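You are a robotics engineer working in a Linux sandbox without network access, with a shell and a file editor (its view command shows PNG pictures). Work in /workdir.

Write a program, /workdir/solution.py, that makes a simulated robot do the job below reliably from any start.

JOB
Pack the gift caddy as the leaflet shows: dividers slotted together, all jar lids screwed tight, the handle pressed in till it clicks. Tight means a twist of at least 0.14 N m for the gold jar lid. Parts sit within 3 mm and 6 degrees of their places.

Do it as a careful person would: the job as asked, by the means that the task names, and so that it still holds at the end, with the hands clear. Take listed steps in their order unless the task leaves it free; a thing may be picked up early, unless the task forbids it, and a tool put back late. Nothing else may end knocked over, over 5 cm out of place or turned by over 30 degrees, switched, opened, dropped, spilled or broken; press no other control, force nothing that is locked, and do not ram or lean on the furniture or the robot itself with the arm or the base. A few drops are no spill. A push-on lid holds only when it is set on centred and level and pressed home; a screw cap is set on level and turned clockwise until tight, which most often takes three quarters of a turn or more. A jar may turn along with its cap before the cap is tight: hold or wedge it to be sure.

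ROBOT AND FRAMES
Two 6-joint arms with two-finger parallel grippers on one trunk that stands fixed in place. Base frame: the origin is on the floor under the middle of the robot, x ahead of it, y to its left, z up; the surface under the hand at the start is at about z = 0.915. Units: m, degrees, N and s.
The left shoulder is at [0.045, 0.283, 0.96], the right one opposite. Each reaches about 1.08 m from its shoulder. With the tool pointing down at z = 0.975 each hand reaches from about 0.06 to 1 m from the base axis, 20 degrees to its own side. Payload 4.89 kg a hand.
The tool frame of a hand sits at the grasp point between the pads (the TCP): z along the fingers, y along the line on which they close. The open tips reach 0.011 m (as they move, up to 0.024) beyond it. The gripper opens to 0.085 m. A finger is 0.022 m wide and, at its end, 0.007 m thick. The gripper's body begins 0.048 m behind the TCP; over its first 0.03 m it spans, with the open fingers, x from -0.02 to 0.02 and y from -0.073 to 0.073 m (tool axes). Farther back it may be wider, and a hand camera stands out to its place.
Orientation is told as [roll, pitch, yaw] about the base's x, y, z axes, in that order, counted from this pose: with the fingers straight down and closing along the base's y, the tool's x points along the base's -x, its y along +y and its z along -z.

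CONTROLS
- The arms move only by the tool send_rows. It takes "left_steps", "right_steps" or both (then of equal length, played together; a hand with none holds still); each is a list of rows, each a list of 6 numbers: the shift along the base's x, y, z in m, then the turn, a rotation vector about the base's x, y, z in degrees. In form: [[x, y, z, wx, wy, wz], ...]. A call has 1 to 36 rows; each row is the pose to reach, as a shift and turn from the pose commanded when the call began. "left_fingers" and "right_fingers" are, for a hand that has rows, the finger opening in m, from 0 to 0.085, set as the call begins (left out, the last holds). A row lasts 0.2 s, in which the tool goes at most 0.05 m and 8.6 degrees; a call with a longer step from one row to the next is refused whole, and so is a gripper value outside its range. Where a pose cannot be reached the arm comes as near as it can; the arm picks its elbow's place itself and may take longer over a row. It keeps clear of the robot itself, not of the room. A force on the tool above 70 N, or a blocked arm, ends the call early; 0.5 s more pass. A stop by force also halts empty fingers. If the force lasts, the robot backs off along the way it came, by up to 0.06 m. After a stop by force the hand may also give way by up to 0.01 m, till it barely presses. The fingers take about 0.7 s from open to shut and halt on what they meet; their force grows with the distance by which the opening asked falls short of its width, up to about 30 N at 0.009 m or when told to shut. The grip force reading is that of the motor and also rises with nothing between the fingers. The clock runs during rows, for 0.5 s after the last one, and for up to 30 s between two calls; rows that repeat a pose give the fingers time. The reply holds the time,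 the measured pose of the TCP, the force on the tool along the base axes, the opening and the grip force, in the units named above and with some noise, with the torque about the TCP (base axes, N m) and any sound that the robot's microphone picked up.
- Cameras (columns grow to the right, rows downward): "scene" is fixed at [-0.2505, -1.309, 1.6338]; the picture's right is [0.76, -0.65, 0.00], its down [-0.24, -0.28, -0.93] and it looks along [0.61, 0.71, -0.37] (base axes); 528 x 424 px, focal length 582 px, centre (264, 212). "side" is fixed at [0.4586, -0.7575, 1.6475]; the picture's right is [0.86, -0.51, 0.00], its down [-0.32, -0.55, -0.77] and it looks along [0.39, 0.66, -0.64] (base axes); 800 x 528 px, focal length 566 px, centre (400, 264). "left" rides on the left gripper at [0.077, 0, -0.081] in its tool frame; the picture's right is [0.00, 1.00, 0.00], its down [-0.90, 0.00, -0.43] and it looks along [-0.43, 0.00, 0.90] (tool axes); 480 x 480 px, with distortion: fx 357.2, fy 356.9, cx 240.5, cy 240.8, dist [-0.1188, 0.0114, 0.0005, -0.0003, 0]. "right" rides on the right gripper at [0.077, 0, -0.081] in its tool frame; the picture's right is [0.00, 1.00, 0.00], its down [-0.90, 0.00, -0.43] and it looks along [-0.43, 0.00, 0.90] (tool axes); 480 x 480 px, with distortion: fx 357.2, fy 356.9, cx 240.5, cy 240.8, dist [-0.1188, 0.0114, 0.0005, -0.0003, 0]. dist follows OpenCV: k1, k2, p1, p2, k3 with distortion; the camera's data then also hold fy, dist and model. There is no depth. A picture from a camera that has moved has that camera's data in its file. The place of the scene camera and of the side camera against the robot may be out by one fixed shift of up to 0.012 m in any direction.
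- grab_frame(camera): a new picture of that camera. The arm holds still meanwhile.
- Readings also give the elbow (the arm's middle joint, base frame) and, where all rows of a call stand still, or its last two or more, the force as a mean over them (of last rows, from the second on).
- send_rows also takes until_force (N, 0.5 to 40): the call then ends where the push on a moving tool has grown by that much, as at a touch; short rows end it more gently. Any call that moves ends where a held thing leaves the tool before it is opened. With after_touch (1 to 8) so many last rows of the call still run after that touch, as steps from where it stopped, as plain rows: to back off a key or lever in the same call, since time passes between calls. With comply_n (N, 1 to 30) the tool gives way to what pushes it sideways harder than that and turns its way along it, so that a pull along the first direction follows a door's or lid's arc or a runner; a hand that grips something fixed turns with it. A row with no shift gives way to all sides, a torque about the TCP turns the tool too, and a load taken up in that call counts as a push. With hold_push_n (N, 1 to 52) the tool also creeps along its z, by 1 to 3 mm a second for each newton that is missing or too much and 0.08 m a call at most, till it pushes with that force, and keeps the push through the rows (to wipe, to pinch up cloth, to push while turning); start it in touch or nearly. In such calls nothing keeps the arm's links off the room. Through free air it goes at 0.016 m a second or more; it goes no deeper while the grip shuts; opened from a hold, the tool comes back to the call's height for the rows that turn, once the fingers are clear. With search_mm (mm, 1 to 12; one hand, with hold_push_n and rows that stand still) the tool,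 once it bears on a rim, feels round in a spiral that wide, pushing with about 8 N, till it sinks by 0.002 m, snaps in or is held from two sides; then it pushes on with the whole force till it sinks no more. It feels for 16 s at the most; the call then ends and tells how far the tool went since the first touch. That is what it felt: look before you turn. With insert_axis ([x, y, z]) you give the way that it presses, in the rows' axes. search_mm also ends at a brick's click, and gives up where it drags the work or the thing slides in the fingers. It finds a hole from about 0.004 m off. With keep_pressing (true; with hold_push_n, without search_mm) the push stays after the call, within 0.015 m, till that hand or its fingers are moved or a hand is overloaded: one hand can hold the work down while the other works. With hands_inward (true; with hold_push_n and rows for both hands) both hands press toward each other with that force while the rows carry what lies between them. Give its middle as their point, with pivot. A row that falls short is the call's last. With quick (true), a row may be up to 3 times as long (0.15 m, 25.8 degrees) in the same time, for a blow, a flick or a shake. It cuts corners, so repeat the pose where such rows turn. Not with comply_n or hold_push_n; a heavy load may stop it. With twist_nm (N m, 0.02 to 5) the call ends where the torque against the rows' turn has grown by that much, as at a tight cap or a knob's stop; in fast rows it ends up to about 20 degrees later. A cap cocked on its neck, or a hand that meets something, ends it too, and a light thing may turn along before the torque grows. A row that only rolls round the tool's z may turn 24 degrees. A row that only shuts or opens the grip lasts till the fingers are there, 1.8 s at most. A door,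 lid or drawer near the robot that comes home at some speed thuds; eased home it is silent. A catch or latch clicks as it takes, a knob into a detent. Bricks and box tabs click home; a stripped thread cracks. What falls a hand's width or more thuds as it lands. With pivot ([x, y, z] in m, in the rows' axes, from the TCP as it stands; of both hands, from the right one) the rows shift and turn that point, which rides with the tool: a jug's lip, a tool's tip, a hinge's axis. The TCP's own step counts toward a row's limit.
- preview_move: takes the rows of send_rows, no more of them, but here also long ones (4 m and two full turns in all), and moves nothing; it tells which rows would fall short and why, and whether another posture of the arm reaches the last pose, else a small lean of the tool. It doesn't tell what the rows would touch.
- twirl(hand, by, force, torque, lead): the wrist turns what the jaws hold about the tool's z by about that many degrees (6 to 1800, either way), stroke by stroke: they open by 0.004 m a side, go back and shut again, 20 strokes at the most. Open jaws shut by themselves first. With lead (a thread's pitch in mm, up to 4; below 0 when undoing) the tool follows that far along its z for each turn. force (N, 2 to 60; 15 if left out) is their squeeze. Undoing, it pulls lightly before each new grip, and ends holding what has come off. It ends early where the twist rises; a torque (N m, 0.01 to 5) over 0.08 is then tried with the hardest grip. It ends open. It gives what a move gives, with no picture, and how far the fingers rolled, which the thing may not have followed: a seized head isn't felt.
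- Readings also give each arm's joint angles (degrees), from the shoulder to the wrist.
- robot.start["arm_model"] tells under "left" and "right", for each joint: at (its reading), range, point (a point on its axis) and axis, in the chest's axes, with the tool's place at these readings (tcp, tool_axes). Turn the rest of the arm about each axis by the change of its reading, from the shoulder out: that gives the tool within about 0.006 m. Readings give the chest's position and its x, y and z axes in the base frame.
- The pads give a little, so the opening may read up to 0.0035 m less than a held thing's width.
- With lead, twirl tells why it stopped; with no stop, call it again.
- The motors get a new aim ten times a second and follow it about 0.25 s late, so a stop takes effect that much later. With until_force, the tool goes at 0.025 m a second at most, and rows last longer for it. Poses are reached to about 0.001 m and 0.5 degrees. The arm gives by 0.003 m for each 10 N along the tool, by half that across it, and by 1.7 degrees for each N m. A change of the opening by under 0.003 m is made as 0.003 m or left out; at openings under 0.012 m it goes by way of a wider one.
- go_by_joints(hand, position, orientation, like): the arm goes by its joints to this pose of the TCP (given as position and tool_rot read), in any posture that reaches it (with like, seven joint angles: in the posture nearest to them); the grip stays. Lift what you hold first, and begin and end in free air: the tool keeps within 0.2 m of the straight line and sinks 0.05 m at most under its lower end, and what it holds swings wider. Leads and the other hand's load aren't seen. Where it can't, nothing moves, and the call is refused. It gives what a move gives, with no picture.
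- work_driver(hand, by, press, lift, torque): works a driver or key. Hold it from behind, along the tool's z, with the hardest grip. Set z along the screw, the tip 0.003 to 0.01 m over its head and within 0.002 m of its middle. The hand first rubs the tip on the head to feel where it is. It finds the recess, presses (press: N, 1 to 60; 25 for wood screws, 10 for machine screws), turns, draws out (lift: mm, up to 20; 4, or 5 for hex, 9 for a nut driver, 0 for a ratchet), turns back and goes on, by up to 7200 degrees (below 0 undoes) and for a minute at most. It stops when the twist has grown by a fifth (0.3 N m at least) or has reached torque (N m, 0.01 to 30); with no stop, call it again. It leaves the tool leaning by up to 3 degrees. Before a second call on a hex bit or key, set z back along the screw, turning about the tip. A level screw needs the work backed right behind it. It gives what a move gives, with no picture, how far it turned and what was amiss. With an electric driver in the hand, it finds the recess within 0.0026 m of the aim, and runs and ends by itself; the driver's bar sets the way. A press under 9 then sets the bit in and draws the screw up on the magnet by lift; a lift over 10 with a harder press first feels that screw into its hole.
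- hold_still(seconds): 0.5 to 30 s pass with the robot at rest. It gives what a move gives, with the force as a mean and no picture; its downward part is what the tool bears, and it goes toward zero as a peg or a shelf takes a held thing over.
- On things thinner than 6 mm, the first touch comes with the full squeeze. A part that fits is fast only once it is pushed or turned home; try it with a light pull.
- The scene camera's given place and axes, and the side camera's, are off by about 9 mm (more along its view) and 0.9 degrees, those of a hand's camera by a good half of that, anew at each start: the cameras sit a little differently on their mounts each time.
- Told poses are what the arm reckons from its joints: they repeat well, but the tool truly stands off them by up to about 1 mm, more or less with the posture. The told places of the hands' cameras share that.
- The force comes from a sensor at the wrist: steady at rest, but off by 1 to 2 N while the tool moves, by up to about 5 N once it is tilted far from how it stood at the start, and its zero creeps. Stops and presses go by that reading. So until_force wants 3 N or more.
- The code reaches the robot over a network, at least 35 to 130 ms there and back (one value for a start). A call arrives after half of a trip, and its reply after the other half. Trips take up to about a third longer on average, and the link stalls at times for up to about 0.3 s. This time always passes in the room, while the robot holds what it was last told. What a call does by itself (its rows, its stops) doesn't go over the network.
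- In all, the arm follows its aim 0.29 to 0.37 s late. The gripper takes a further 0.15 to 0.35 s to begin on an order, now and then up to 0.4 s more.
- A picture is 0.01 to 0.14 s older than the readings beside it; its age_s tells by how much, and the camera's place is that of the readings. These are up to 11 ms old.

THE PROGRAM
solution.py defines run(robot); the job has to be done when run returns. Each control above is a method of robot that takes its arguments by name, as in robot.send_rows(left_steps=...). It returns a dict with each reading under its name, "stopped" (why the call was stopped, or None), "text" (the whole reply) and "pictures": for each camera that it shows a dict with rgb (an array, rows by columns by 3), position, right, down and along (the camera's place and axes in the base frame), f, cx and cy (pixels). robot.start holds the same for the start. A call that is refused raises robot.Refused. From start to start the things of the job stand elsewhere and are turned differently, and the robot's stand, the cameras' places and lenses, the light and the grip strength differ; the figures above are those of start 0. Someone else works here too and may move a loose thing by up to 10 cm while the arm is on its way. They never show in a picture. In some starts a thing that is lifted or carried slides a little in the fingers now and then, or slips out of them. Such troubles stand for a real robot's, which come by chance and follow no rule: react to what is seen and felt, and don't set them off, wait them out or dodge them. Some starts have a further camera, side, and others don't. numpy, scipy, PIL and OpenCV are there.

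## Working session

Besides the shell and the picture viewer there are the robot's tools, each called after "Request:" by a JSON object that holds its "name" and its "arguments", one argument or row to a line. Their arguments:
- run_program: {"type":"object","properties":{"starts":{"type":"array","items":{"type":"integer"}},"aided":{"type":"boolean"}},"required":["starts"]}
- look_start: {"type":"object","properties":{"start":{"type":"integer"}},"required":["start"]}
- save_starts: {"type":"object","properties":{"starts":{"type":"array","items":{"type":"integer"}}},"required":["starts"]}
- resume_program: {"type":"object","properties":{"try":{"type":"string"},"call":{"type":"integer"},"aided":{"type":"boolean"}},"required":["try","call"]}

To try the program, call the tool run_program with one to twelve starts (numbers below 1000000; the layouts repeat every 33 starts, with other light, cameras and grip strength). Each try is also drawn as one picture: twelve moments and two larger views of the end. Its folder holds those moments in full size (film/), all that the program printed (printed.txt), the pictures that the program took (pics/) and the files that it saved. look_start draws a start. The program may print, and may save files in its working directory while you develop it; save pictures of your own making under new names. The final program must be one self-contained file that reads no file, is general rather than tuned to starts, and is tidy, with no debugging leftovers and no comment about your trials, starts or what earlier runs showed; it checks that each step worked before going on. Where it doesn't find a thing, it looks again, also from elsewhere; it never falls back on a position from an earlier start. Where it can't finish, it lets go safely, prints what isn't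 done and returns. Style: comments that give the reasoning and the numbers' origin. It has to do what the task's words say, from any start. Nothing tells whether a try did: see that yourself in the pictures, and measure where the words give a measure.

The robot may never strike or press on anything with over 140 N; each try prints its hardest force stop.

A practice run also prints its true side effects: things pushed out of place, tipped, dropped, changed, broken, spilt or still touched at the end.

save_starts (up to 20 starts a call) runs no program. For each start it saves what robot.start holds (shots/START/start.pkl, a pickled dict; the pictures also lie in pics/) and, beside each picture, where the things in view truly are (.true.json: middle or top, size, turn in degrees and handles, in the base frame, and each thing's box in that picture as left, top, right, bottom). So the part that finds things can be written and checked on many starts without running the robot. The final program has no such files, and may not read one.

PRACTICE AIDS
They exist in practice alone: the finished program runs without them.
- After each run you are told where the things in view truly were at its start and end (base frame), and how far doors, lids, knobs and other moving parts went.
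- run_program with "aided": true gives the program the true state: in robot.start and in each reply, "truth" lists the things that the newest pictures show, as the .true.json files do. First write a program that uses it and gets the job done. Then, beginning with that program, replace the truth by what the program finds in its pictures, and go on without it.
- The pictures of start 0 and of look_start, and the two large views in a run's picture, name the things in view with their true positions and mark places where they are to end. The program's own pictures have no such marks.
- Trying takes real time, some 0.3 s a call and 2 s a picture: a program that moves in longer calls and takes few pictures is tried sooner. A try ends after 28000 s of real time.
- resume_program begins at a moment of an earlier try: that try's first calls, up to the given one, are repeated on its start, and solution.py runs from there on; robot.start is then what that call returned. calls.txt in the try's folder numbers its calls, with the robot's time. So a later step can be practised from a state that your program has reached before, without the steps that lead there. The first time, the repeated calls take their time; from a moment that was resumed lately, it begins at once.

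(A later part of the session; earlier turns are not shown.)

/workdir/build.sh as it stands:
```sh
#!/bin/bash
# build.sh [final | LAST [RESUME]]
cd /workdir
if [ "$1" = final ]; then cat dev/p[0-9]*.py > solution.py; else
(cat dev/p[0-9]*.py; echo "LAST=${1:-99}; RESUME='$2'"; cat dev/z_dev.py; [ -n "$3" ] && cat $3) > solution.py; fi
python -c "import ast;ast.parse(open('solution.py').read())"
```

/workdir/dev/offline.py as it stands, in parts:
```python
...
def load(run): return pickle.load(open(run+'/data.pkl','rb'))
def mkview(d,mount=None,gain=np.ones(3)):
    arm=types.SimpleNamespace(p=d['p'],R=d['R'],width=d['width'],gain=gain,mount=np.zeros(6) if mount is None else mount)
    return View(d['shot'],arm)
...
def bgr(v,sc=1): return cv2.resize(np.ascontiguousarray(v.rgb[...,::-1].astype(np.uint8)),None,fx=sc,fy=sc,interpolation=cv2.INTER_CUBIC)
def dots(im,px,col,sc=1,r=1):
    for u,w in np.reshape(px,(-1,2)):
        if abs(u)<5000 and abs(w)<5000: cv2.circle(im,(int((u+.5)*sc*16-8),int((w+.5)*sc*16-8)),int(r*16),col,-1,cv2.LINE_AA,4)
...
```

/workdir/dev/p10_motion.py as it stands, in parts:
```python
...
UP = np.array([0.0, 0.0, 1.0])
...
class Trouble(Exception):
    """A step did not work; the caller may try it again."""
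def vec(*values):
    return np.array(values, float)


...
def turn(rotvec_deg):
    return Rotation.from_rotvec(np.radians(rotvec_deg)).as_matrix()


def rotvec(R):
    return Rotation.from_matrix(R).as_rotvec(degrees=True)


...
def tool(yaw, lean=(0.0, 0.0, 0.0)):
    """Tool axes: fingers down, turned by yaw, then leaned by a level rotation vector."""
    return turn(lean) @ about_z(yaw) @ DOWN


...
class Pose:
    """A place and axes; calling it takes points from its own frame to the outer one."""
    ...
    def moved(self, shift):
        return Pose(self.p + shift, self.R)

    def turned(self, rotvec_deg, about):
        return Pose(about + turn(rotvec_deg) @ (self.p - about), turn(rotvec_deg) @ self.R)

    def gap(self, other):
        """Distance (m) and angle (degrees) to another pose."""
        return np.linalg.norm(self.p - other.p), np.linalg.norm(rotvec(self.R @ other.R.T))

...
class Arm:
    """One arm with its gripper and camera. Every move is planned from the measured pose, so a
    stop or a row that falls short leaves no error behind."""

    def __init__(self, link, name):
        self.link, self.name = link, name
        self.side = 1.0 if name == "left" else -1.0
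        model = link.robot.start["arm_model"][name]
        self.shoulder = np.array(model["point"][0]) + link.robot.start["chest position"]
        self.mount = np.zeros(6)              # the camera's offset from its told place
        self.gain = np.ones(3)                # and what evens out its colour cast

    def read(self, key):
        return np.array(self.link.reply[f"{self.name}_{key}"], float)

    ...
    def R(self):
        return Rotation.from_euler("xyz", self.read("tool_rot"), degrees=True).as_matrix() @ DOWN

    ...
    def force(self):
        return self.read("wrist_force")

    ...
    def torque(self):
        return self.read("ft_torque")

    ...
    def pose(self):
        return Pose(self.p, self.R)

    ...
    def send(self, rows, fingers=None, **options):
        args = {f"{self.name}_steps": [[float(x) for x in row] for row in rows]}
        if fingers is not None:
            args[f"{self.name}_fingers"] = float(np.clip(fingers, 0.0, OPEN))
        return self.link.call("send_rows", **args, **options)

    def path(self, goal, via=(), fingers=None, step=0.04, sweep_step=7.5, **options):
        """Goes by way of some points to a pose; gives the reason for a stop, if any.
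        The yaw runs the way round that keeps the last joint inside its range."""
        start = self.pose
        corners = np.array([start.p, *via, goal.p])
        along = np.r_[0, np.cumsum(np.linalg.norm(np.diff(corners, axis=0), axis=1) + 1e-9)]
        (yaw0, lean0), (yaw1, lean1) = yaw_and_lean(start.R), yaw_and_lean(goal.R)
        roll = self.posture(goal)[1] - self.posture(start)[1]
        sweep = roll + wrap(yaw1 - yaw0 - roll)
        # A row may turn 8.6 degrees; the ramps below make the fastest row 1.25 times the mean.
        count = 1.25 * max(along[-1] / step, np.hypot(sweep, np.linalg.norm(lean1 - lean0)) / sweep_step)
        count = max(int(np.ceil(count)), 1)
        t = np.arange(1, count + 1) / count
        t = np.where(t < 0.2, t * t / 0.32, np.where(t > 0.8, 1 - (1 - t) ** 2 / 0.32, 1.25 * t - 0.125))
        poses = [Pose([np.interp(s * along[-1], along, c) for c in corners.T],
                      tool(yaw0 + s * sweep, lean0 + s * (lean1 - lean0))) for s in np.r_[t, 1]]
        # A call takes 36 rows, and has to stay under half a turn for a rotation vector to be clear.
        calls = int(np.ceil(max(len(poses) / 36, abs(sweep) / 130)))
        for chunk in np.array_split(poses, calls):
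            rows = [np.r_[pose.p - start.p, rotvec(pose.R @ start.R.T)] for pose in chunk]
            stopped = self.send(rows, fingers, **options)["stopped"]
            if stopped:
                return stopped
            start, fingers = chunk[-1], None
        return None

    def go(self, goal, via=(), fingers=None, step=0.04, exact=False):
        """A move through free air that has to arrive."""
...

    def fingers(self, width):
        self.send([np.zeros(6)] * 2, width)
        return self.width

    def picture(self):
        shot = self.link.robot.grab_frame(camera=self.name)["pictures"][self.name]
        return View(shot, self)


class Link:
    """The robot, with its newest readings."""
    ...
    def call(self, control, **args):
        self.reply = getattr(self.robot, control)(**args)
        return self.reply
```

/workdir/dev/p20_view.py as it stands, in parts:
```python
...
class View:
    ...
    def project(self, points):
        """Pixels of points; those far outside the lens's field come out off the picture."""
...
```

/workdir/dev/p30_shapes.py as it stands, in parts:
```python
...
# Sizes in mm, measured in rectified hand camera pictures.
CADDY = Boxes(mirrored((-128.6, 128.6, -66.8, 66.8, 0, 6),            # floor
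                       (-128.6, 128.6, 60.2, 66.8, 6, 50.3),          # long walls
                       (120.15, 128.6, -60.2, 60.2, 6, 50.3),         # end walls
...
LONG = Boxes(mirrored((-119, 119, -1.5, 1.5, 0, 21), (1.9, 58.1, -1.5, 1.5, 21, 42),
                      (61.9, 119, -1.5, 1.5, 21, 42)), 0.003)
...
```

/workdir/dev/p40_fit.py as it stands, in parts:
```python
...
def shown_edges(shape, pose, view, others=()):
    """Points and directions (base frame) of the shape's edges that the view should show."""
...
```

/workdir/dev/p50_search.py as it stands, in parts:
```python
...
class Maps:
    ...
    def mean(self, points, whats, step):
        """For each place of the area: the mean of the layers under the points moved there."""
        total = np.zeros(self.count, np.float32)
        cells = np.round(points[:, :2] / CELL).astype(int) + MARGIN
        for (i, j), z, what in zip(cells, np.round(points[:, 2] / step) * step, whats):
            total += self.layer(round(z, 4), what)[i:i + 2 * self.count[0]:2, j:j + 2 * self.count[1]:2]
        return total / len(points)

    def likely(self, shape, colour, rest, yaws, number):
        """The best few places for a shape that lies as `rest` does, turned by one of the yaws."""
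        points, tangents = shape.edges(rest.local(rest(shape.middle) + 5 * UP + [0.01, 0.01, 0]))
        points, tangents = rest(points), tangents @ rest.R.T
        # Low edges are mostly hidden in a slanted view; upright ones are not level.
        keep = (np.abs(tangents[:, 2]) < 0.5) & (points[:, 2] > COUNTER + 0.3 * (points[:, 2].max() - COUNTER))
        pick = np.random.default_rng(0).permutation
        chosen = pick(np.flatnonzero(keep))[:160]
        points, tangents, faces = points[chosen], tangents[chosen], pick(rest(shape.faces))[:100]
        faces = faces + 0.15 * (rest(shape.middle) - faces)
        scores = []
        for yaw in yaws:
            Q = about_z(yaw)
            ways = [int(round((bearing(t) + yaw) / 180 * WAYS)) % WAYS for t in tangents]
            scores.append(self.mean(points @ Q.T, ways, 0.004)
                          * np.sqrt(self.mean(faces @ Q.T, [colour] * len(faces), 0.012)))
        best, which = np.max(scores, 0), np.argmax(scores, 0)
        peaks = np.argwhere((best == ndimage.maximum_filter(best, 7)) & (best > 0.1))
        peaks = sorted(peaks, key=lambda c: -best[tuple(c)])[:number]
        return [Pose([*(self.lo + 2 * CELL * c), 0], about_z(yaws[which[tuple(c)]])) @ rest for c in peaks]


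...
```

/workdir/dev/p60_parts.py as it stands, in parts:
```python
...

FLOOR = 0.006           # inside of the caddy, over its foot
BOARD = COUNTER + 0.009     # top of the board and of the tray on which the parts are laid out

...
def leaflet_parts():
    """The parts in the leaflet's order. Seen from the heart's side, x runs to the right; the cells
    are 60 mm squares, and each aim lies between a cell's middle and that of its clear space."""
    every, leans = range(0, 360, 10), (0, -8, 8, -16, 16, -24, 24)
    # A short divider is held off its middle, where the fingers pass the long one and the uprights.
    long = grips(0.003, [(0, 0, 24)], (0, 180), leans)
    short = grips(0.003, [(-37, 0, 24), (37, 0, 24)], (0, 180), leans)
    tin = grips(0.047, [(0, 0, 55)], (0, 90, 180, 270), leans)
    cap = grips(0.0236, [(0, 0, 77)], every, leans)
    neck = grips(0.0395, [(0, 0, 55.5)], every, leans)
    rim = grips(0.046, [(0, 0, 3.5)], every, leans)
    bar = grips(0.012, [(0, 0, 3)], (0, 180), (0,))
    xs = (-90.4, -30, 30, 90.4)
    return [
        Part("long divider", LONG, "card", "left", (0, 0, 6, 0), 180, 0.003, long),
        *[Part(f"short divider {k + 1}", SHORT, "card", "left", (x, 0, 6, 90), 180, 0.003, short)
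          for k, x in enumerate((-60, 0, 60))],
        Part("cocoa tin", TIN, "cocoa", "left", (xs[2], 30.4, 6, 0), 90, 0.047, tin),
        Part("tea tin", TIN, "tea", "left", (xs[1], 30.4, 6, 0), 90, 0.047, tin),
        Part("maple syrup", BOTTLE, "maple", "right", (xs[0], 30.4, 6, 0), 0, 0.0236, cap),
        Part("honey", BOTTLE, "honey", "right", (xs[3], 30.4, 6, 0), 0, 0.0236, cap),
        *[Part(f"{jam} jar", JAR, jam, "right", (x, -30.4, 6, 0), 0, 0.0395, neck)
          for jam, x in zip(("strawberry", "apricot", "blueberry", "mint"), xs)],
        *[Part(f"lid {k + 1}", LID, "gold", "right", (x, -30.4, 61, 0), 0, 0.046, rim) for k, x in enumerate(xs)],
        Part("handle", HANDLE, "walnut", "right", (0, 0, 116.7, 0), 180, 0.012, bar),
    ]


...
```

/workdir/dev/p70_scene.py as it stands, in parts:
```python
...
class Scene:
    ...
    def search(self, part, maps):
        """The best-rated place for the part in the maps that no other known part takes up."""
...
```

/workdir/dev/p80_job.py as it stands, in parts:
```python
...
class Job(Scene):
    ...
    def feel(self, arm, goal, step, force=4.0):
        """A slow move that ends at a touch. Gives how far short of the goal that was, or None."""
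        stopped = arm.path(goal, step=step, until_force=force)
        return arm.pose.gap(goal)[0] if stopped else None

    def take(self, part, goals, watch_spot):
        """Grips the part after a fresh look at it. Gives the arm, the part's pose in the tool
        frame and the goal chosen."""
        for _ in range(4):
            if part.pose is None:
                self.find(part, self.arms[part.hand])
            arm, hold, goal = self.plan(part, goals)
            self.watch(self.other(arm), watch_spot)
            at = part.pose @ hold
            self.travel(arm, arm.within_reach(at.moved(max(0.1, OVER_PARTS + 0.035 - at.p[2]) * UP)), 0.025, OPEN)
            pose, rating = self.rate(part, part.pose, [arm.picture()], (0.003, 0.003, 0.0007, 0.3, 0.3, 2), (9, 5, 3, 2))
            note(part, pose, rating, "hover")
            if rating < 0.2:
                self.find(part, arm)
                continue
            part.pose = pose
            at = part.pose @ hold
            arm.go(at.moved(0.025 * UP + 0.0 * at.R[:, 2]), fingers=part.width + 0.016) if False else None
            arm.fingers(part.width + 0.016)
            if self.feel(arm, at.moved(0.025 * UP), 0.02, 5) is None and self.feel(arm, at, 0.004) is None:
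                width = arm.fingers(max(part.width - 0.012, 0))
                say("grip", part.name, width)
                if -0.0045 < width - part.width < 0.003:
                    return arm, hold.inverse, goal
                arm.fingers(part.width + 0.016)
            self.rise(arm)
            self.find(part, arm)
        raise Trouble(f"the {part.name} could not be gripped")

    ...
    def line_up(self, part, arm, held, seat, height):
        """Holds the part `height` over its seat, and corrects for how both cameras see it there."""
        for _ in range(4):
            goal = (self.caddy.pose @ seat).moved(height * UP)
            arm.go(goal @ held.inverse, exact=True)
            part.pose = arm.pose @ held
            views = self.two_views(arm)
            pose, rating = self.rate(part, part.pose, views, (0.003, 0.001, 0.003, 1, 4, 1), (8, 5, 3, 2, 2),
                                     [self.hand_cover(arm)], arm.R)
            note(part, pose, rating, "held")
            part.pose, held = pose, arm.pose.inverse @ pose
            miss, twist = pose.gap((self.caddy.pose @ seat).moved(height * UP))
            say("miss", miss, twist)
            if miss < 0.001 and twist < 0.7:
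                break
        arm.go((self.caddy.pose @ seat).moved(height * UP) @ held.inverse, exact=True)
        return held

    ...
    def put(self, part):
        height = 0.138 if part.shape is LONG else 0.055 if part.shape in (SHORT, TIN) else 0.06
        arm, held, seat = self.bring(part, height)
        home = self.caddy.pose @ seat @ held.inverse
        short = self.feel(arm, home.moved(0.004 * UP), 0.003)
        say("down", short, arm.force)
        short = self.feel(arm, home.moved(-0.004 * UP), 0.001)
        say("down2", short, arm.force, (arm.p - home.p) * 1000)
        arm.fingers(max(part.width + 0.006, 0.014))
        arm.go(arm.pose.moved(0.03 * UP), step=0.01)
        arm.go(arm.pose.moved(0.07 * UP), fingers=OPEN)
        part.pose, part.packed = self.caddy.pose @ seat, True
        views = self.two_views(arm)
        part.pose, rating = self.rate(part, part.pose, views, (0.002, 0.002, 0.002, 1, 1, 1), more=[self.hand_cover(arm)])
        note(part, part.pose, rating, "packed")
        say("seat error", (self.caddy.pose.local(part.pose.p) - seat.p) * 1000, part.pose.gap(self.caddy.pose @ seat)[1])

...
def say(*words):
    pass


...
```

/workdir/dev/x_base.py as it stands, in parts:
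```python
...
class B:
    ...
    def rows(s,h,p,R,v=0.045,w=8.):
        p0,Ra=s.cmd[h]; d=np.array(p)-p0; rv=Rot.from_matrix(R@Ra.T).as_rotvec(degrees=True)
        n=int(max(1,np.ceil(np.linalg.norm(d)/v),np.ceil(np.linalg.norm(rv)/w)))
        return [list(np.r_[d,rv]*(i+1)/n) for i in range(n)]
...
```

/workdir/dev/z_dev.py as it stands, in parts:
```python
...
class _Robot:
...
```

```bash
cd /workdir && cat >> dev/offline.py <<'EOF'
def vload(run,n):
    d=pickle.load(open(f'{run}/v{n:04d}.pkl','rb')); v=mkview(d,d['mount'],d['gain']); v.truth=d['truth']; v.arm=d['arm']; return v
def rot(im): return np.ascontiguousarray(im[::-1,::-1])
def overlay(v,items,sc=1.5):
    im=bgr(v,sc)
    for sh,P in items: dots(im,v.project(shown_edges(sh,P,v)[0]),(0,255,255),sc,.8)
    return rot(im)
EOF
cat > tmp/vm.py <<'EOF'
# vm.py run scale cols n...
import sys,pickle,cv2,numpy as np,glob
run=glob.glob(f'/workdir/runs/{sys.argv[1]}*')[0]; sc=float(sys.argv[2]); cols=int(sys.argv[3]); ims=[]
for n in sys.argv[4:]:
    d=pickle.load(open(f'{run}/v{int(n):04d}.pkl','rb'))
    im=cv2.resize(np.ascontiguousarray(d['shot']['rgb'][::-1,::-1,::-1]),None,fx=sc,fy=sc,interpolation=cv2.INTER_CUBIC); cv2.putText(im,n,(5,15),0,.5,(0,255,255),1); ims.append(im)
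while len(ims)%cols: ims.append(ims[0]*0)
cv2.imwrite('/workdir/tmp/a.png',np.vstack([np.hstack(ims[i:i+cols]) for i in range(0,len(ims),cols)]))
EOF
python tmp/vm.py 008 1 3 48 67 68 134 135 158
cat > tmp/rp.py <<'EOF'
# rp.py run a b hand : short table of replies
import sys,re,glob
run=glob.glob(f'/workdir/runs/{sys.argv[1]}*')[0]; a,b=int(sys.argv[2]),int(sys.argv[3]); h=sys.argv[4]
for blk in open(run+'/replies.txt').read().split('\n#'):
    n=int(blk.lstrip('#').split()[0])
    if a<=n<=b and 'grab_frame' not in blk.split('\n')[0]:
        g=lambda k:(re.search(h+'_'+k+r'[^:]*: (.*)',blk) or [0,''])[1].replace(' ','')
        print(blk.split('\n')[0].replace("'",'').replace('send_rows ','').replace(h+'_','')[:95],'|',g('position'),g('tool_rot'),'F',g('wrist_force'),'T',g('ft_torque'),g('width'))
EOF
python tmp/rp.py 008 56 78 left; grep -A28 '^#73 ' runs/008_start0/replies.txt | cut -c1-400 | head -12
```

```text
56 {steps: 16} | [0.5708,0.0305,1.1087] [-0.2,0.0,-89.1] F [1.2,0.2,-0.4] T [-0.03,0.18,-0.02] 0.0029
57 {steps: 2} | [0.5709,0.0288,1.1088] [-0.2,0.0,-89.6] F [0.7,0.4,-0.6] T [-0.05,0.13,-0.01] 0.0029
58 {steps: 2} | [0.5703,0.0303,1.1085] [0.5,0.1,-89.6] F [0.4,-0.1,-0.3] T [0.0,0.08,-0.01] 0.0029
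59 {steps: 2} | [0.5705,0.0303,1.1087] [-0.2,0.0,-89.1] F [1.0,-0.1,-0.1] T [0.0,0.17,-0.02] 0.0029
60 {steps: 2} | [0.5715,0.0296,1.1086] [-0.2,0.0,-89.6] F [0.5,-0.4,-0.4] T [0.04,0.1,-0.01] 0.0029
63 {steps: 2} | [0.5691,0.0302,1.1051] [0.2,0.1,-90.0] F [0.5,0.0,-0.6] T [0.0,0.07,-0.01] 0.0029
64 {steps: 2} | [0.5703,0.0303,1.1051] [0.2,0.1,-90.0] F [0.3,-0.1,-0.4] T [0.0,0.04,0.0] 0.0029
65 {steps: 2} | [0.5697,0.0294,1.1049] [0.2,0.1,-90.0] F [0.4,-0.2,-0.4] T [0.01,0.05,-0.01] 0.0029
66 {steps: 2} | [0.5694,0.031,1.1057] [-0.1,-0.3,-89.5] F [0.3,0.3,0.1] T [-0.04,0.06,-0.01] 0.0029
69 {steps: 2} | [0.5701,0.0301,1.1056] [0.2,0.1,-90.0] F [0.0,0.0,0.0] T [-0.02,0.0,-0.01] 0.0029
70 {steps: 2} | [0.5696,0.0307,1.1046] [0.2,0.1,-90.0] F [-0.1,0.0,0.1] T [0.01,0.0,0.0] 0.0029
71 {steps: 2} | [0.5703,0.0302,1.1044] [0.3,-0.6,-90.0] F [0.7,-0.2,0.0] T [0.02,0.1,0.0] 0.0029
72 {steps: 2} | [0.5694,0.0308,1.1056] [0.2,0.1,-90.0] F [0.3,-0.6,0.0] T [0.08,0.04,-0.01] 0.0029
73 {steps: 29, until_force: 4.0} | [0.5702,0.0306,1.0741] [0.3,0.5,-90.0] F [0.9,-0.3,-0.2] T [0.05,0.12,-0.02] 0.0029
74 {steps: 35, until_force: 4.0} | [0.5694,0.0312,1.053] [-0.1,0.1,-90.0] F [0.8,-0.6,1.0] T [0.07,0.1,0.01] 0.0029
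75 {steps: 35, until_force: 4.0} | [0.5694,0.0311,1.0178] [-0.1,0.1,-90.0] F [0.9,-0.9,0.0] T [0.13,0.14,0.01] 0.0029
76 {steps: 35, until_force: 4.0} | [0.5697,0.0307,0.9826] [0.0,0.0,-90.4] F [1.0,-0.3,0.4] T [0.01,0.16,0.06] 0.0032
77 {steps: 35, until_force: 4.0} | [0.569,0.0318,0.9678] [0.0,-0.7,-90.3] F [0.9,-0.7,1.2] T [0.06,0.09,0.03] 0.0032
78 {steps: 2, fingers: 0.014} | [0.5691,0.0317,0.9678] [-0.3,-0.4,-90.3] F [0.0,-0.6,0.1] T [0.07,0.01,0.0] 0.0141
#73 send_rows {'left_steps': 29, 'until_force': 4.0}
t: 148.8
left_position: [0.5702, 0.0306, 1.0741]
left_tool_rot: [0.3, 0.5, -90.0]
left_wrist_force: [0.9, -0.3, -0.2]
left_ft_torque: [0.05, 0.12, -0.02]
left_width: 0.0029
left_gripper_force: 24.9
left_joint angles: [25.5, 19.0, 0.0, 77.7, 96.7, 90.5, -64.5]
left_elbow: [0.1821, 0.354, 1.362]
right_position: [0.449, -0.1252, 1.1544]
right_tool_rot: [-0.2, -32.3, 52.0]
```

View /workdir/tmp/a.png

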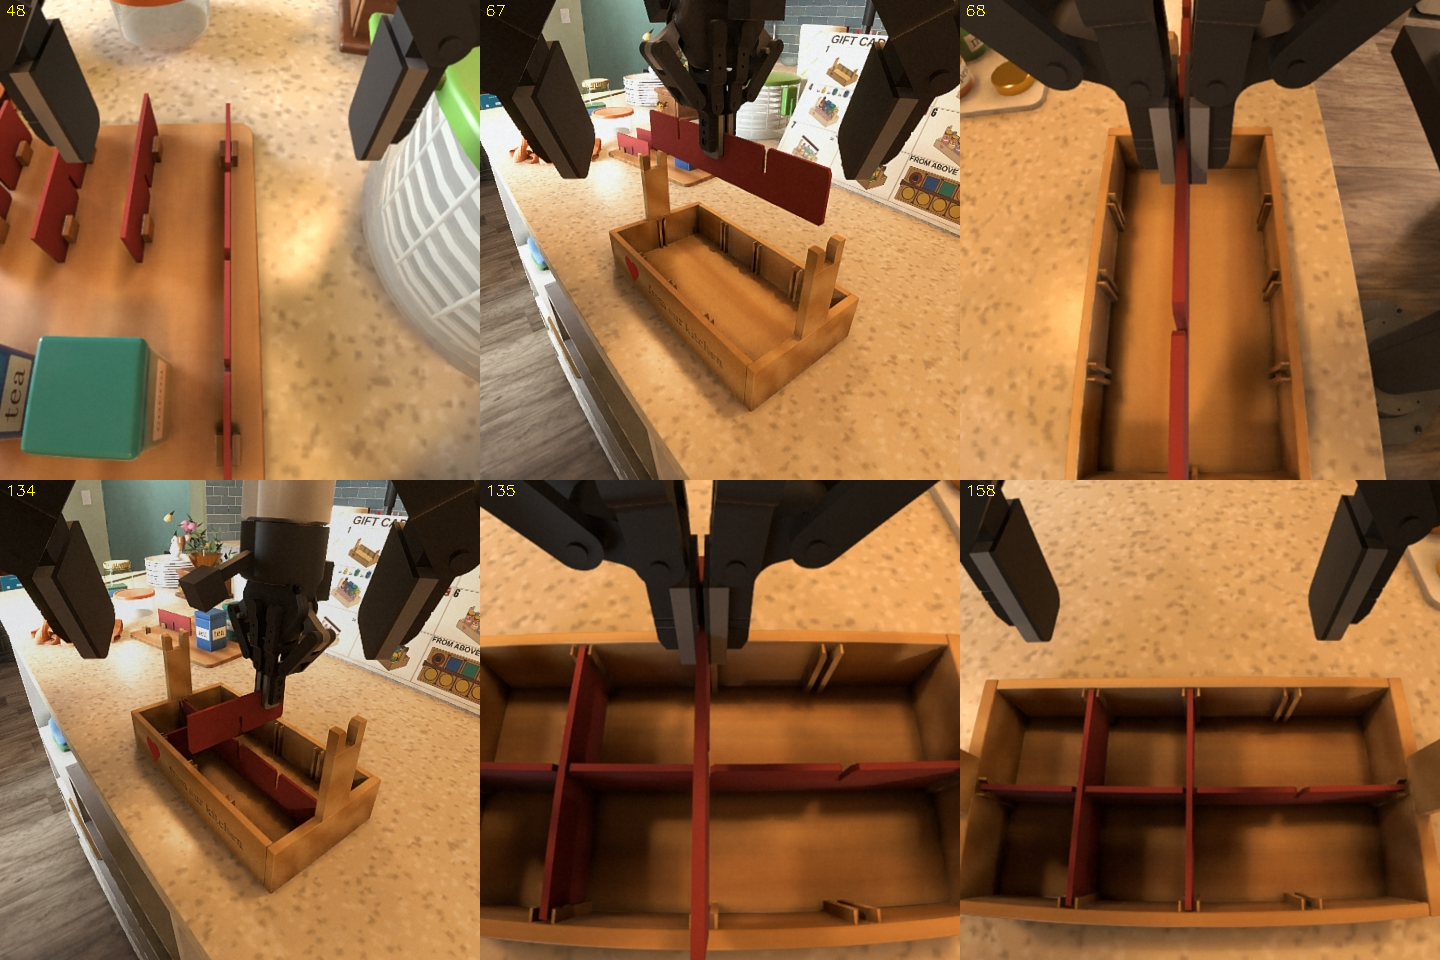

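```bash
cd /workdir && cat > dev/x3.py <<'EOF'
def run(robot):
    global _R
    _R=R=_Robot(robot); a=Arm(Link(R),'left')
    G=Pose([0.57,0.03,1.105],tool(-89.3))
    a.go(G)
    def e(): return np.round(np.r_[(a.p-G.p)*1000,rotvec(a.R@G.R.T)],2)
    say('start',e())
    for i in range(2): R_=a.link.call('hold_still',seconds=2.0); say('hold',e())
    for k,name in ((5,'yaw'),(3,'roll'),(1,'y')):
        d=np.zeros(6); d[k]=0.15 if k>2 else 0.0003; out=[]
        for s in [1]*7+[-1]*7:
            a.send([d*s]*2); out.append(e()[k])
        say(name,np.array(out),e())
    for d in ([0,0,.02,0,0,0],[0,0,-.02,0,0,0],[0,.01,0,0,0,0],[0,-.01,0,0,0,0],[0,0,0,0,0,3],[0,0,0,0,0,-3],[0,0,0,3,0,0],[0,0,0,-3,0,0],[0,0,0,0,3,0],[0,0,0,0,-3,0],[0,0,.01,2,2,2],[0,0,.01,2,2,2]):
        d=np.array(d,float); a.send([d,d,d,d*.5,d*0,d*0,d*0]); say('out and back',d,e())
    for i in range(8):
        a.send([np.array([0,0,-.003*j,0,0,0]) for j in range(1,6)]); say('down',e(),a.read('joint angles'))
EOF
./build.sh 99 "" dev/x3.py
```

```text
(no output)
```

Request:
{"name": "run_program", "arguments": {
  "starts": [0],
  "aided": true
}}

```text
start 0: the program ran to its end; ended at 94 s after 65 calls; force stops 0; side effects: none; picture: runs/009_start0/film.png
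truly, at the start (base frame, m): pine gift caddy middle [0.733, 0.084, 0.983], turned -172.0 degrees; long card divider middle [0.884, 0.473, 0.945], turned -81.0 degrees; short card divider middle [0.814, 0.533, 0.945], turned -81.0 degrees; short card divider middle [0.76, 0.524, 0.945], turned -81.0 degrees; short card divider middle [0.705, 0.515, 0.945], turned -81.0 degrees; strawberry jam jar middle [0.853, -0.345, 0.957], turned -85.0 degrees; apricot jam jar middle [0.841, -0.206, 0.957], turned -85.0 degrees; blueberry jam jar middle [0.85, -0.443, 0.957], turned 177.0 degrees; mint jelly jar middle [0.847, -0.276, 0.957], turned -85.0 degrees; maple syrup bottle middle [0.92, -0.234, 0.97], turned -85.0 degrees; blue tea tin middle [0.766, 0.378, 0.962], turned -81.0 degrees; teal cocoa tin middle [0.841, 0.39, 0.962], turned -81.0 degrees; honey bottle middle [0.917, -0.4, 0.97], turned 97.0 degrees; gold jar lid middle [0.769, -0.212, 0.93], turned -85.0 degrees; gold jar lid middle [0.775, -0.282, 0.93], turned -85.0 degrees; gold jar lid middle [0.781, -0.352, 0.93], turned -85.0 degrees
truly, at the end (base frame, m): pine gift caddy middle [0.733, 0.084, 0.983], turned -172.0 degrees; long card divider middle [0.884, 0.473, 0.945], turned -81.0 degrees; short card divider middle [0.814, 0.533, 0.945], turned -81.0 degrees; short card divider middle [0.76, 0.524, 0.945], turned -81.0 degrees; short card divider middle [0.705, 0.515, 0.945], turned -81.0 degrees; strawberry jam jar middle [0.853, -0.345, 0.957], turned -85.0 degrees; apricot jam jar middle [0.841, -0.206, 0.957], turned -85.0 degrees; blueberry jam jar middle [0.85, -0.443, 0.957], turned 177.0 degrees; mint jelly jar middle [0.847, -0.276, 0.957], turned -85.0 degrees; maple syrup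 bottle middle [0.92, -0.234, 0.97], turned -85.0 degrees; blue tea tin middle [0.766, 0.378, 0.962], turned -81.0 degrees; teal cocoa tin middle [0.841, 0.39, 0.962], turned -81.0 degrees; honey bottle middle [0.917, -0.4, 0.97], turned 97.0 degrees; gold jar lid middle [0.769, -0.212, 0.93], turned -85.0 degrees; gold jar lid middle [0.775, -0.282, 0.93], turned -85.0 degrees; gold jar lid middle [0.781, -0.352, 0.93], turned -85.0 degrees
```

```bash
cd /workdir && cat runs/009_start0/log.txt
```

```text
#1 start [ 0.2  0.2  0.3 -0.1 -0.3  0. ]
#2 hold [ 0.2  0.3  0.3 -0.1 -0.2  0. ]
#3 hold [ 0.1  0.3  0.3 -0.1 -0.2  0. ]
#17 yaw [0.  0.  0.5 0.5 0.5 1.  1.  1.  1.  0.5 0.5 0.5 0.  0. ] [ 0.1  0.2  0.3 -0.1 -0.2  0. ]
#31 roll [0.3 0.3 0.3 0.2 0.6 0.6 1.  1.  1.  0.6 0.6 0.2 0.3 0.3] [-0.2  0.2  0.2  0.3  0.1  0. ]
#45 y [0.2 0.2 1.2 1.5 1.5 1.5 1.5 1.4 1.4 1.5 1.5 0.7 0.1 0.1] [-0.5  0.1  0.2  0.3  0.1  0. ]
#46 out and back [0.   0.   0.02 0.   0.   0.  ] [-0.7  0.2 -0.2  0.  -0.2 -0. ]
#47 out and back [ 0.    0.   -0.02  0.    0.    0.  ] [-0.8  0.2  0.3  0.  -0.1 -0. ]
#48 out and back [0.   0.01 0.   0.   0.   0.  ] [-0.1  0.   0.2  0.  -0.1 -0. ]
#49 out and back [ 0.   -0.01  0.    0.    0.    0.  ] [-0.4  0.   0.4  0.  -0.2 -0. ]
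#50 out and back [0. 0. 0. 0. 0. 3.] [-0.4 -0.1  0.4  0.  -0.1  0.2]
#51 out and back [ 0.  0.  0.  0.  0. -3.] [-0.5 -0.1  0.4  0.  -0.1 -0.2]
#52 out and back [0. 0. 0. 3. 0. 0.] [-0.4  0.  -0.2 -0.1 -0.2 -0.1]
#53 out and back [ 0.  0.  0. -3.  0.  0.] [-1.   0.  -0.3 -0.   0.1 -0.1]
#54 out and back [0. 0. 0. 0. 3. 0.] [-0.8  0.2 -0.3 -0.   0.2 -0.1]
#55 out and back [ 0.  0.  0.  0. -3.  0.] [-0.4  0.   0.1  0.1 -0.1 -0.1]
#56 out and back [0.   0.   0.01 2.   2.   2.  ] [-0.8  0.3  0.2  0.  -0.2 -0. ]
#57 out and back [0.   0.   0.01 2.   2.   2.  ] [-0.9  0.3  0.   0.  -0.2  0.1]
#58 down [ -0.1  -0.3 -14.8   0.   -0.2  -0. ] [ 25.4  18.8   0.   75.7  94.6  90.1 -63.8]
#59 down [ -0.2  -0.3 -30.3   0.1  -0.2  -0. ] [ 25.4  19.    0.   77.6  96.7  90.1 -63.8]
#60 down [ -0.2  -0.2 -45.2   0.1  -0.1  -0. ] [ 25.4  19.3   0.   79.5  98.8  90.1 -63.8]
#61 down [ -0.5  -0.5 -60.1   0.1  -0.1  -0. ] [ 25.4  19.6   0.   81.2 100.9  90.1 -63.8]
#62 down [ -0.1  -0.3 -74.8   0.1  -0.1  -0. ] [ 25.4  20.    0.   82.9 103.   90.1 -63.8]
#63 down [  0.2   0.4 -90.    0.1  -0.1   0.1] [ 25.4  20.5   0.   84.5 105.1  90.1 -63.9]
#64 down [   0.1    0.1 -105.1    0.1   -0.1   -0. ] [ 25.4  21.1   0.   85.9 107.1  90.1 -63.9]
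#65 down [   0.3    0.1 -120.     0.1   -0.1   -0. ] [ 25.4  21.7   0.   87.3 109.1  90.1 -63.9]
```

```bash
cd /workdir
python - <<'EOF'
def sub(f,*pairs):
    s=open(f).read()
    for a,b in zip(pairs[::2],pairs[1::2]):
        assert a in s,(f,a[:50]); s=s.replace(a,b)
    open(f,'w').write(s)
import inspect
open('/workdir/tmp/ed.py','w').write('''def sub(f,*pairs):
    f='/workdir/dev/'+f; s=open(f).read()
    for a,b in zip(pairs[::2],pairs[1::2]):
        assert a in s,(f,a[:60]); s=s.replace(a,b)
    open(f,'w').write(s)
def between(f,a,b,new):
    f='/workdir/dev/'+f; s=open(f).read(); i=s.index(a); j=s.index(b,i+1) if b else len(s)
    open(f,'w').write(s[:i]+new+s[j:])
''')
EOF
cat > tmp/e.py <<'EOF'
from ed import *
sub('p10_motion.py','''    """One arm with its gripper and camera. Every move is planned from the measured pose, so a
    stop or a row that falls short leaves no error behind."""''','''    """One arm with its gripper and camera."""''',
"        self.gain = np.ones(3) ","        self.aim = self.pose                  # the commanded pose, from which rows count\n        self.gain = np.ones(3) ",
"        start = self.pose\n","        start = self.aim\n",
'''        return self.link.call("send_rows", **args, **options)
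''','''        stopped = self.link.call("send_rows", **args, **options)["stopped"]
        # The commanded pose is not told. The arm settles anywhere within about 0.7 mm and 0.4
        # degrees of it, so a reading corrects the reckoning by a third only, unless the call
        # ended elsewhere than its rows said.
        aim = Pose(self.aim.p + rows[-1][:3], turn(rows[-1][3:]) @ self.aim.R)
        miss, twist = aim.gap(self.pose)
        trust = 1.0 if stopped or miss > 0.002 or twist > 1.2 else 0.33
        self.aim = Pose(aim.p + trust * (self.p - aim.p), turn(trust * rotvec(self.R @ aim.R.T)) @ aim.R)
        return stopped
''',
'''            rows = [np.r_[pose.p - start.p, rotvec(pose.R @ start.R.T)] for pose in chunk]
            stopped = self.send(rows, fingers, **options)["stopped"]
            if stopped:
                return stopped
            start, fingers = chunk[-1], None
''','''            rows = [np.r_[pose.p - self.aim.p, rotvec(pose.R @ self.aim.R.T)] for pose in chunk]
            stopped = self.send(rows, fingers, **options)
            if stopped:
                return stopped
            fingers = None
''',"sweep_step=7.5","sweep_step=7.0")
between('p10_motion.py','    def go(','    def fingers','''    def go(self, goal, via=(), fingers=None, step=0.04):
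        """A move through free air that has to arrive."""
        stopped = self.path(goal, via, fingers, step)
        if not stopped and (self.pose.gap(goal)[0] > 0.002 or self.pose.gap(goal)[1] > 1.2):
            stopped = self.path(goal)
        if stopped or self.pose.gap(goal)[0] > 0.004:
            raise Trouble(f"the {self.name} arm did not get to {np.round(goal.p, 2)}: {stopped}")

''')
sub('p30_shapes.py','66.8, 0, 6), ','66.8, 0, 8), ','6, 50.3)','8, 50.3)')
sub('p50_search.py','''        scores = []
''','''        # Just outside the shape the colour should end; that rules out the borders of large areas.
        lo, hi = faces.min(0) - 0.016, faces.max(0) + 0.016
        round_it = [(1 - t) * lo + t * hi for t in vec(*[c for u in np.linspace(0, 1, 8) for side in (0, 1)
                                                         for c in ((u, side, 0.5), (side, u, 0.5))])]
        scores = []
''','''            scores.append(self.mean(points @ Q.T, ways, 0.004)
                          * np.sqrt(self.mean(faces @ Q.T, [colour] * len(faces), 0.012)))''','''            inside, outside = [self.mean(p @ Q.T, [colour] * len(p), 0.012) for p in (faces, np.array(round_it))]
            scores.append(self.mean(points @ Q.T, ways, 0.004) * np.sqrt(np.maximum(inside - 0.8 * outside, 0)))''')
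s=open('/workdir/dev/p60_parts.py').read()
s=s.replace("FLOOR = 0.006           # inside of the caddy, over its foot\n","").replace(", 6, 0)",", 8, 0)").replace(", 6, 90)",", 8, 90)").replace("-30.4, 61, 0","-30.4, 63, 0")
open('/workdir/dev/p60_parts.py','w').write(s)
sub('p80_job.py',", exact=True","","            arm.go(at.moved(0.025 * UP + 0.0 * at.R[:, 2]), fingers=part.width + 0.016) if False else None\n","",
"miss < 0.001 and twist < 0.7","miss < 0.004 and twist < 2",
'''        short = self.feel(arm, home.moved(0.004 * UP), 0.003)
''','''        if part.shape is LONG:
            centre = self.caddy.pose.p
            arm.go(arm.aim.turned([0, 0, 13], centre))
            say("slew", self.feel(arm, home.moved(0.046 * UP).turned([0, 0, 13], centre), 0.005))
            say("slew", arm.path(home.moved(0.046 * UP), sweep_step=1.5, until_force=5))
        short = self.feel(arm, home.moved(0.004 * UP), 0.003)
''')
EOF
cd tmp && python e.py && cd .. && ./build.sh 14
```

```text
(no output)
```

Request:
{"name": "run_program", "arguments": {
  "starts": [0],
  "aided": true
}}

```text
start 0: the program ran to its end; ended at 526 s after 262 calls; force stops 0; side effects: none; picture: runs/010_start0/film.png
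truly, at the start (base frame, m): pine gift caddy middle [0.733, 0.084, 0.983], turned -172.0 degrees; long card divider middle [0.884, 0.473, 0.945], turned -81.0 degrees; short card divider middle [0.814, 0.533, 0.945], turned -81.0 degrees; short card divider middle [0.76, 0.524, 0.945], turned -81.0 degrees; short card divider middle [0.705, 0.515, 0.945], turned -81.0 degrees; strawberry jam jar middle [0.853, -0.345, 0.957], turned -85.0 degrees; apricot jam jar middle [0.841, -0.206, 0.957], turned -85.0 degrees; blueberry jam jar middle [0.85, -0.443, 0.957], turned 177.0 degrees; mint jelly jar middle [0.847, -0.276, 0.957], turned -85.0 degrees; maple syrup bottle middle [0.92, -0.234, 0.97], turned -85.0 degrees; blue tea tin middle [0.766, 0.378, 0.962], turned -81.0 degrees; teal cocoa tin middle [0.841, 0.39, 0.962], turned -81.0 degrees; honey bottle middle [0.917, -0.4, 0.97], turned 97.0 degrees; gold jar lid middle [0.769, -0.212, 0.93], turned -85.0 degrees; gold jar lid middle [0.775, -0.282, 0.93], turned -85.0 degrees; gold jar lid middle [0.781, -0.352, 0.93], turned -85.0 degrees
truly, at the end (base frame, m): pine gift caddy middle [0.57, 0.03, 0.983], turned -90.0 degrees; long card divider middle [0.57, 0.03, 0.944], turned 90.0 degrees; short card divider middle [0.57, 0.03, 0.944], turned -180.0 degrees; short card divider middle [0.57, -0.03, 0.944], turned -180.0 degrees; short card divider middle [0.57, 0.09, 0.944], turned 180.0 degrees; strawberry jam jar middle [0.54, 0.12, 0.956], turned -44.0 degrees; apricot jam jar middle [0.841, -0.206, 0.957], turned -86.0 degrees; blueberry jam jar middle [0.85, -0.443, 0.957], turned 177.0 degrees; mint jelly jar middle [0.847, -0.276, 0.957], turned -85.0 degrees; maple syrup bottle middle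 [0.601, 0.122, 0.969], turned -5.0 degrees; blue tea tin middle [0.599, 0.059, 0.961], turned -180.0 degrees; teal cocoa tin middle [0.601, 0.0, 0.961], turned -90.0 degrees; honey bottle middle [0.6, -0.06, 0.969], turned 158.0 degrees; gold jar lid middle [0.769, -0.212, 0.93], turned -85.0 degrees; gold jar lid middle [0.775, -0.282, 0.93], turned -85.0 degrees; gold jar lid middle [0.781, -0.352, 0.93], turned -85.0 degrees
     ~~~~~~~~^^^^^^
  File "solution.py", line 1173, in put
    arm, held, seat = self.bring(part, height)
                      ~~~~~~~~~~^^^^^^^^^^^^^^
  File "solution.py", line 1167, in bring
    arm.go(arm.pose.moved(0.025 * UP), step=0.008)
    ~~~~~~^^^^^^^^^^^^^^^^^^^^^^^^^^^^^^^^^^^^^^^^
  File "solution.py", line 228, in go
    raise Trouble(f"the {self.name} arm did not get to {np.round(goal.p, 2)}: {stopped}")
<run_path>.Trouble: the right arm did not get to [ 0.84 -0.21  1.03]: stopped in row 5 (right hand): the held thing left the tool; the commanded pose is now the measured one
```

```bash
cd /workdir && cat runs/010_start0/log.txt | grep -v -e 'side caddy' -e 'own caddy' -e STOP -e ' miss ' -e grip | tail -n +17 | cut -c1-130
```

```text
#32  lid 3 r=0.87 [ 0.7755 -0.2814  0.9237] 0.0 t0.1 err [0.5 0.6 0.3] 85.0 tilt 0
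#32  lid 4 r=0.56 [ 0.7568 -0.4458  0.9228] -0.0 t0.0 err [-24.2 -93.8  -0.6] 85.0 tilt 0
#32  handle r=0.32 [ 0.99   -0.1345  0.9197] 90.1 t0.1 
#32 ==== step 1 t 54.4000 cpu 28
#32 plan caddy 0.8000 left [ 8.  0. -0.  0.] [90.  0. -0.  0.]
#35 hover caddy r=0.66 [0.7326 0.0842 0.9155] -172.3 t0.0 err [-0.5  0.1 -0.2] -0.3 tilt 0
#41 force [ 1.2 -0.3 -2.1] [-0.11  0.08 -0.02]
#43 down None
#46 placed caddy r=0.68 [0.5706 0.0295 0.9168] -89.7 t0.1 err [ 0.6 -0.5  1.1] 0.3 tilt 0
#46 ==== step 2 t 110.1000 cpu 28
#60  long divider r=0.47 [0.8846 0.4742 0.9212] 99.2 t0.1 err [ 0.6  1.1 -2.8] 0.2 tilt 0
#60 plan long divider 0.9900 left [99.  0. -0.  0.] [-90.   0.  -0.   0.]
#63 hover long divider r=0.73 [0.8836 0.4744 0.9212] 99.3 t0.1 err [-0.4  1.4 -2.8] 0.3 tilt 0
#74 held long divider r=0.64 [0.5711 0.0295 1.0654] -89.2 t0.4 err [ 0.1 -1.6 -0.6] 0.8 tilt 0
#77 slew None
#78 slew None
#79 down None [ 0.6 -0.7 -0.1]
#80 down2 0.0027 [ 0.6 -0.7 -0.5] [ 0.0933 -0.4101 -1.3594]
#85 packed long divider r=0.50 [0.5689 0.0299 0.9229] -90.0 t0.3 err [-1.1 -1.3 -0.1] -0.0 tilt 0
#85 seat error [ 0.207  -0.543  -0.6607] 0.2694
#85 ==== step 3 t 192.0000 cpu 31
#85 plan short divider 1 1.5400 left [99. -8. -1.  0.] [ 0.  0.  8. -0.]
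#89 hover short divider 1 r=0.86 [0.7049 0.5159 0.9225] 99.2 t0.1 err [-0.1  0.9 -1.6] 0.2 tilt 0
#99 held short divider 1 r=0.48 [0.5671 0.0901 0.9803] 0.3 t1.2 err [-0.5  0.1 -0.8] 0.3 tilt 1
#101 down 0.0162 [-0.4 -0.1 -0.4]
#102 down2 0.0209 [ 0.7  0.2 -1.4] [ 0.2285 -0.152  16.9036]
#107 packed short divider 1 r=0.69 [0.5686 0.0904 0.9226] 0.3 t0.2 err [-1.3  0.3 -0.5] 0.3 tilt 0
#107 seat error [-0.0347 -0.7697 -0.8145] 0.2063
#107 ==== step 4 t 233.8000 cpu 32
#107 plan short divider 2 0.6400 left [99. -0.  0.  0.] [ 0.  0.  0. -0.]
#110 hover short divider 2 r=0.85 [0.8136 0.5329 0.9216] 99.1 t0.0 err [-0.4 -0.1 -2.5] 0.1 tilt 0
#120 held short divider 2 r=0.57 [0.5685 0.0305 0.9801] -0.1 t0.1 err [-0.5  0.5 -1. ] -0.1 tilt 1
#122 down None [ 1.  -0.5  0.5]
#123 down2 0.0032 [ 0.5 -0.3  0.9] [ 0.1788  0.1672 -0.8025]
#128 packed short divider 2 r=0.73 [0.5693 0.0302 0.923 ] 0.6 t0.2 err [-0.7  0.1 -0.1] 0.6 tilt 0
#128 seat error [ 0.0332 -0.4811 -0.6733] 0.3062
#128 ==== step 5 t 273.9000 cpu 32
#128 plan short divider 3 1.5900 left [99. -8. -1.  0.] [ 0.  0.  8. -0.]
#131 hover short divider 3 r=0.78 [0.7593 0.5243 0.922 ] 99.1 t0.0 err [-0.7  0.3 -2.1] 0.1 tilt 0
#141 held short divider 3 r=0.41 [ 0.5702 -0.0293  0.9797] 0.2 t0.1 err [ 0.3  0.7 -0.4] 0.2 tilt 1
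#143 down None [0.2 0.5 0. ]
#144 down2 0.0028 [0.1 0.5 0.9] [-0.2159  0.2228 -1.177 ]
#149 packed short divider 3 r=0.73 [ 0.57   -0.0303  0.923 ] 0.3 t0.2 err [-0.  -0.4 -0.1] 0.3 tilt 0
#149 seat error [ 0.2174 -0.2038 -0.3759] 0.1297
#149 ==== step 6 t 313.3000 cpu 33
#149 plan cocoa tin 0.0400 left [ 8. -0.  0.  0.] [ 0.  0.  0. -0.]
#152 hover cocoa tin r=0.68 [0.8399 0.3903 0.9241] 8.9 t0.1 err [-1.1  0.3 -0.3] -0.1 tilt 0
#162 held cocoa tin r=0.48 [ 0.6007 -0.0001  0.9785] 0.6 t1.2 err [0.5 0.  0.1] -0.4 tilt 0
#164 down None [ 0.9 -0.3 -0.6]
#165 down2 0.0043 [ 0.9 -0.7  0.7] [-0.2696 -0.1148  0.272 ]
#170 packed cocoa tin r=0.49 [ 0.5999 -0.0001  0.9224] 0.2 t0.6 err [-0.7 -0.1 -1. ] 0.2 tilt 0
#170 seat error [ 0.2573 -0.2186 -1.1134] 0.5516
#170 ==== step 7 t 351.7000 cpu 33
#170 plan tea tin 0.2700 left [ 8. -0.  0.  0.] [-90.   0.   0.  -0.]
#173 hover tea tin r=0.67 [0.7647 0.378  0.9234] 8.8 t0.3 err [-1.2  0.1 -1. ] -0.2 tilt 0
#183 held tea tin r=0.42 [0.5999 0.0593 0.9775] -89.5 t0.9 err [ 0.2  0.8 -1.9] -0.5 tilt 0
#185 down None [ 1.1 -0.6  0.1]
#186 down2 0.0030 [0.9 0.3 0.9] [-0.0882 -0.1298 -1.0269]
#191 packed tea tin r=0.56 [0.5991 0.0599 0.922 ] -89.7 t0.6 err [ 0.5  0.8 -1.4] 0.3 tilt 0
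#191 seat error [ 0.2695 -0.7837 -1.4116] 0.5745
#191 ==== step 8 t 389.4000 cpu 34
#191 plan maple syrup 1.1300 right [-0.  0. -8.  0.] [80.  8. -1.  0.]
#194 hover maple syrup r=0.66 [ 0.9205 -0.2346  0.9234] -0.0 t0.2 err [ 0.5 -0.7 -1. ] 85.0 tilt 0
#204 held maple syrup r=0.52 [0.5996 0.118  0.9824] 80.4 t0.9 err [ 0.6 -0.4 -1.9] 85.4 tilt 0
#206 down None [-0.7 -1.  -0.6]
#207 down2 0.0022 [-0.3 -0.7  2. ] [-0.2681  0.3932 -1.8819]
#212 packed maple syrup r=0.48 [0.6011 0.1215 0.9234] 80.3 t0.1 err [ 0.2 -0.5  0. ] 85.3 tilt 0
#212 seat error [-0.8974  0.5254 -0.6175] 0.0663
#212 ==== step 9 t 429.9000 cpu 34
#212 plan honey 1.0500 right [-10.  -1.  -8.   0.] [50.  6. -5.  0.]
#215 hover honey r=0.66 [ 0.9169 -0.4009  0.9243] -0.0 t0.1 err [-0.1 -1.  -0. ] -97.0 tilt 0
#225 held honey r=0.66 [ 0.6014 -0.0607  0.9828] 60.4 t0.8 err [ 0.8 -0.2 -0.5] -96.6 tilt 0
#227 down None [ 0.1 -1.1 -0.8]
#228 down2 0.0026 [-0.4 -0.6  1.5] [ 0.1951 -0.2232 -1.3863]
#233 packed honey r=0.46 [ 0.6    -0.0605  0.9232] 60.3 t0.1 err [ 0.1 -0.5 -0.1] -97.7 tilt 0
#233 seat error [-0.2316 -0.7264 -1.2091] 0.0970
#233 ==== step 10 t 470.3000 cpu 35
#233 plan strawberry jar 0.0000 right [ 0.  0. -0.  0.] [40.  0.  0. -0.]
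#236 hover strawberry jar r=0.62 [ 0.853  -0.3457  0.9242] 0.0 t0.1 err [-0.  -0.7 -2.6] 85.0 tilt 0
#246 held strawberry jar r=0.55 [0.5389 0.1193 0.9846] 40.2 t0.7 err [ 0.2 -0.4 -3.2] 85.2 tilt 1
#248 down None [ 0.3 -0.8 -0.5]
#249 down2 0.0022 [ 0.  -0.7  0.4] [ 0.0123 -0.3933 -1.8038]
#254 packed strawberry jar r=0.37 [0.5395 0.1212 0.9232] 40.3 t0.1 err [-0.5  1.3 -2.6] 84.3 tilt 0
#254 seat error [-0.8964 -0.3789 -1.0925] 0.2374
#254 ==== step 11 t 509.7000 cpu 35
#254 plan apricot jar 0.0000 right [10. -0. -0.  0.] [30.  0.  0. -0.]
#257 hover apricot jar r=0.55 [ 0.8418 -0.2069  0.9229] -0.0 t0.1 err [ 0.9 -0.9 -3.9] 85.0 tilt 0
#262 Traceback (most recent call last):
  File "solution.py", line 1258, in run
    step()
    ~~~~^^
  File "solution.py", line 1194, in <lambda>
    return [self.survey, self.fetch_caddy] + [lambda part=part: self.put(part) for part in self.parts[:12]]
                                                                ~~~~~~~~^^^^^^
  File "solution.py", line 1173, in put
    arm, held, seat = self.bring(part, height)
                      ~~~~~~~~~~^^^^^^^^^^^^^^
  File "solution.py", line 1167, in bring
    arm.go(arm.pose.moved(0.025 * UP), step=0.008)
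    ~~~~~~^^^^^^^^^^^^^^^^^^^^^^^^^^^^^^^^^^^^^^^^
  File "solution.py", line 228, in go
    raise Trouble(f"the {self.name} arm did not get to {np.round(goal.p, 2)}: {stopped}")
<run_path>.Trouble: the right arm did not get to [ 0.84 -0.21  1.03]: stopped in row 5 (right hand): the held thing left the tool;
```

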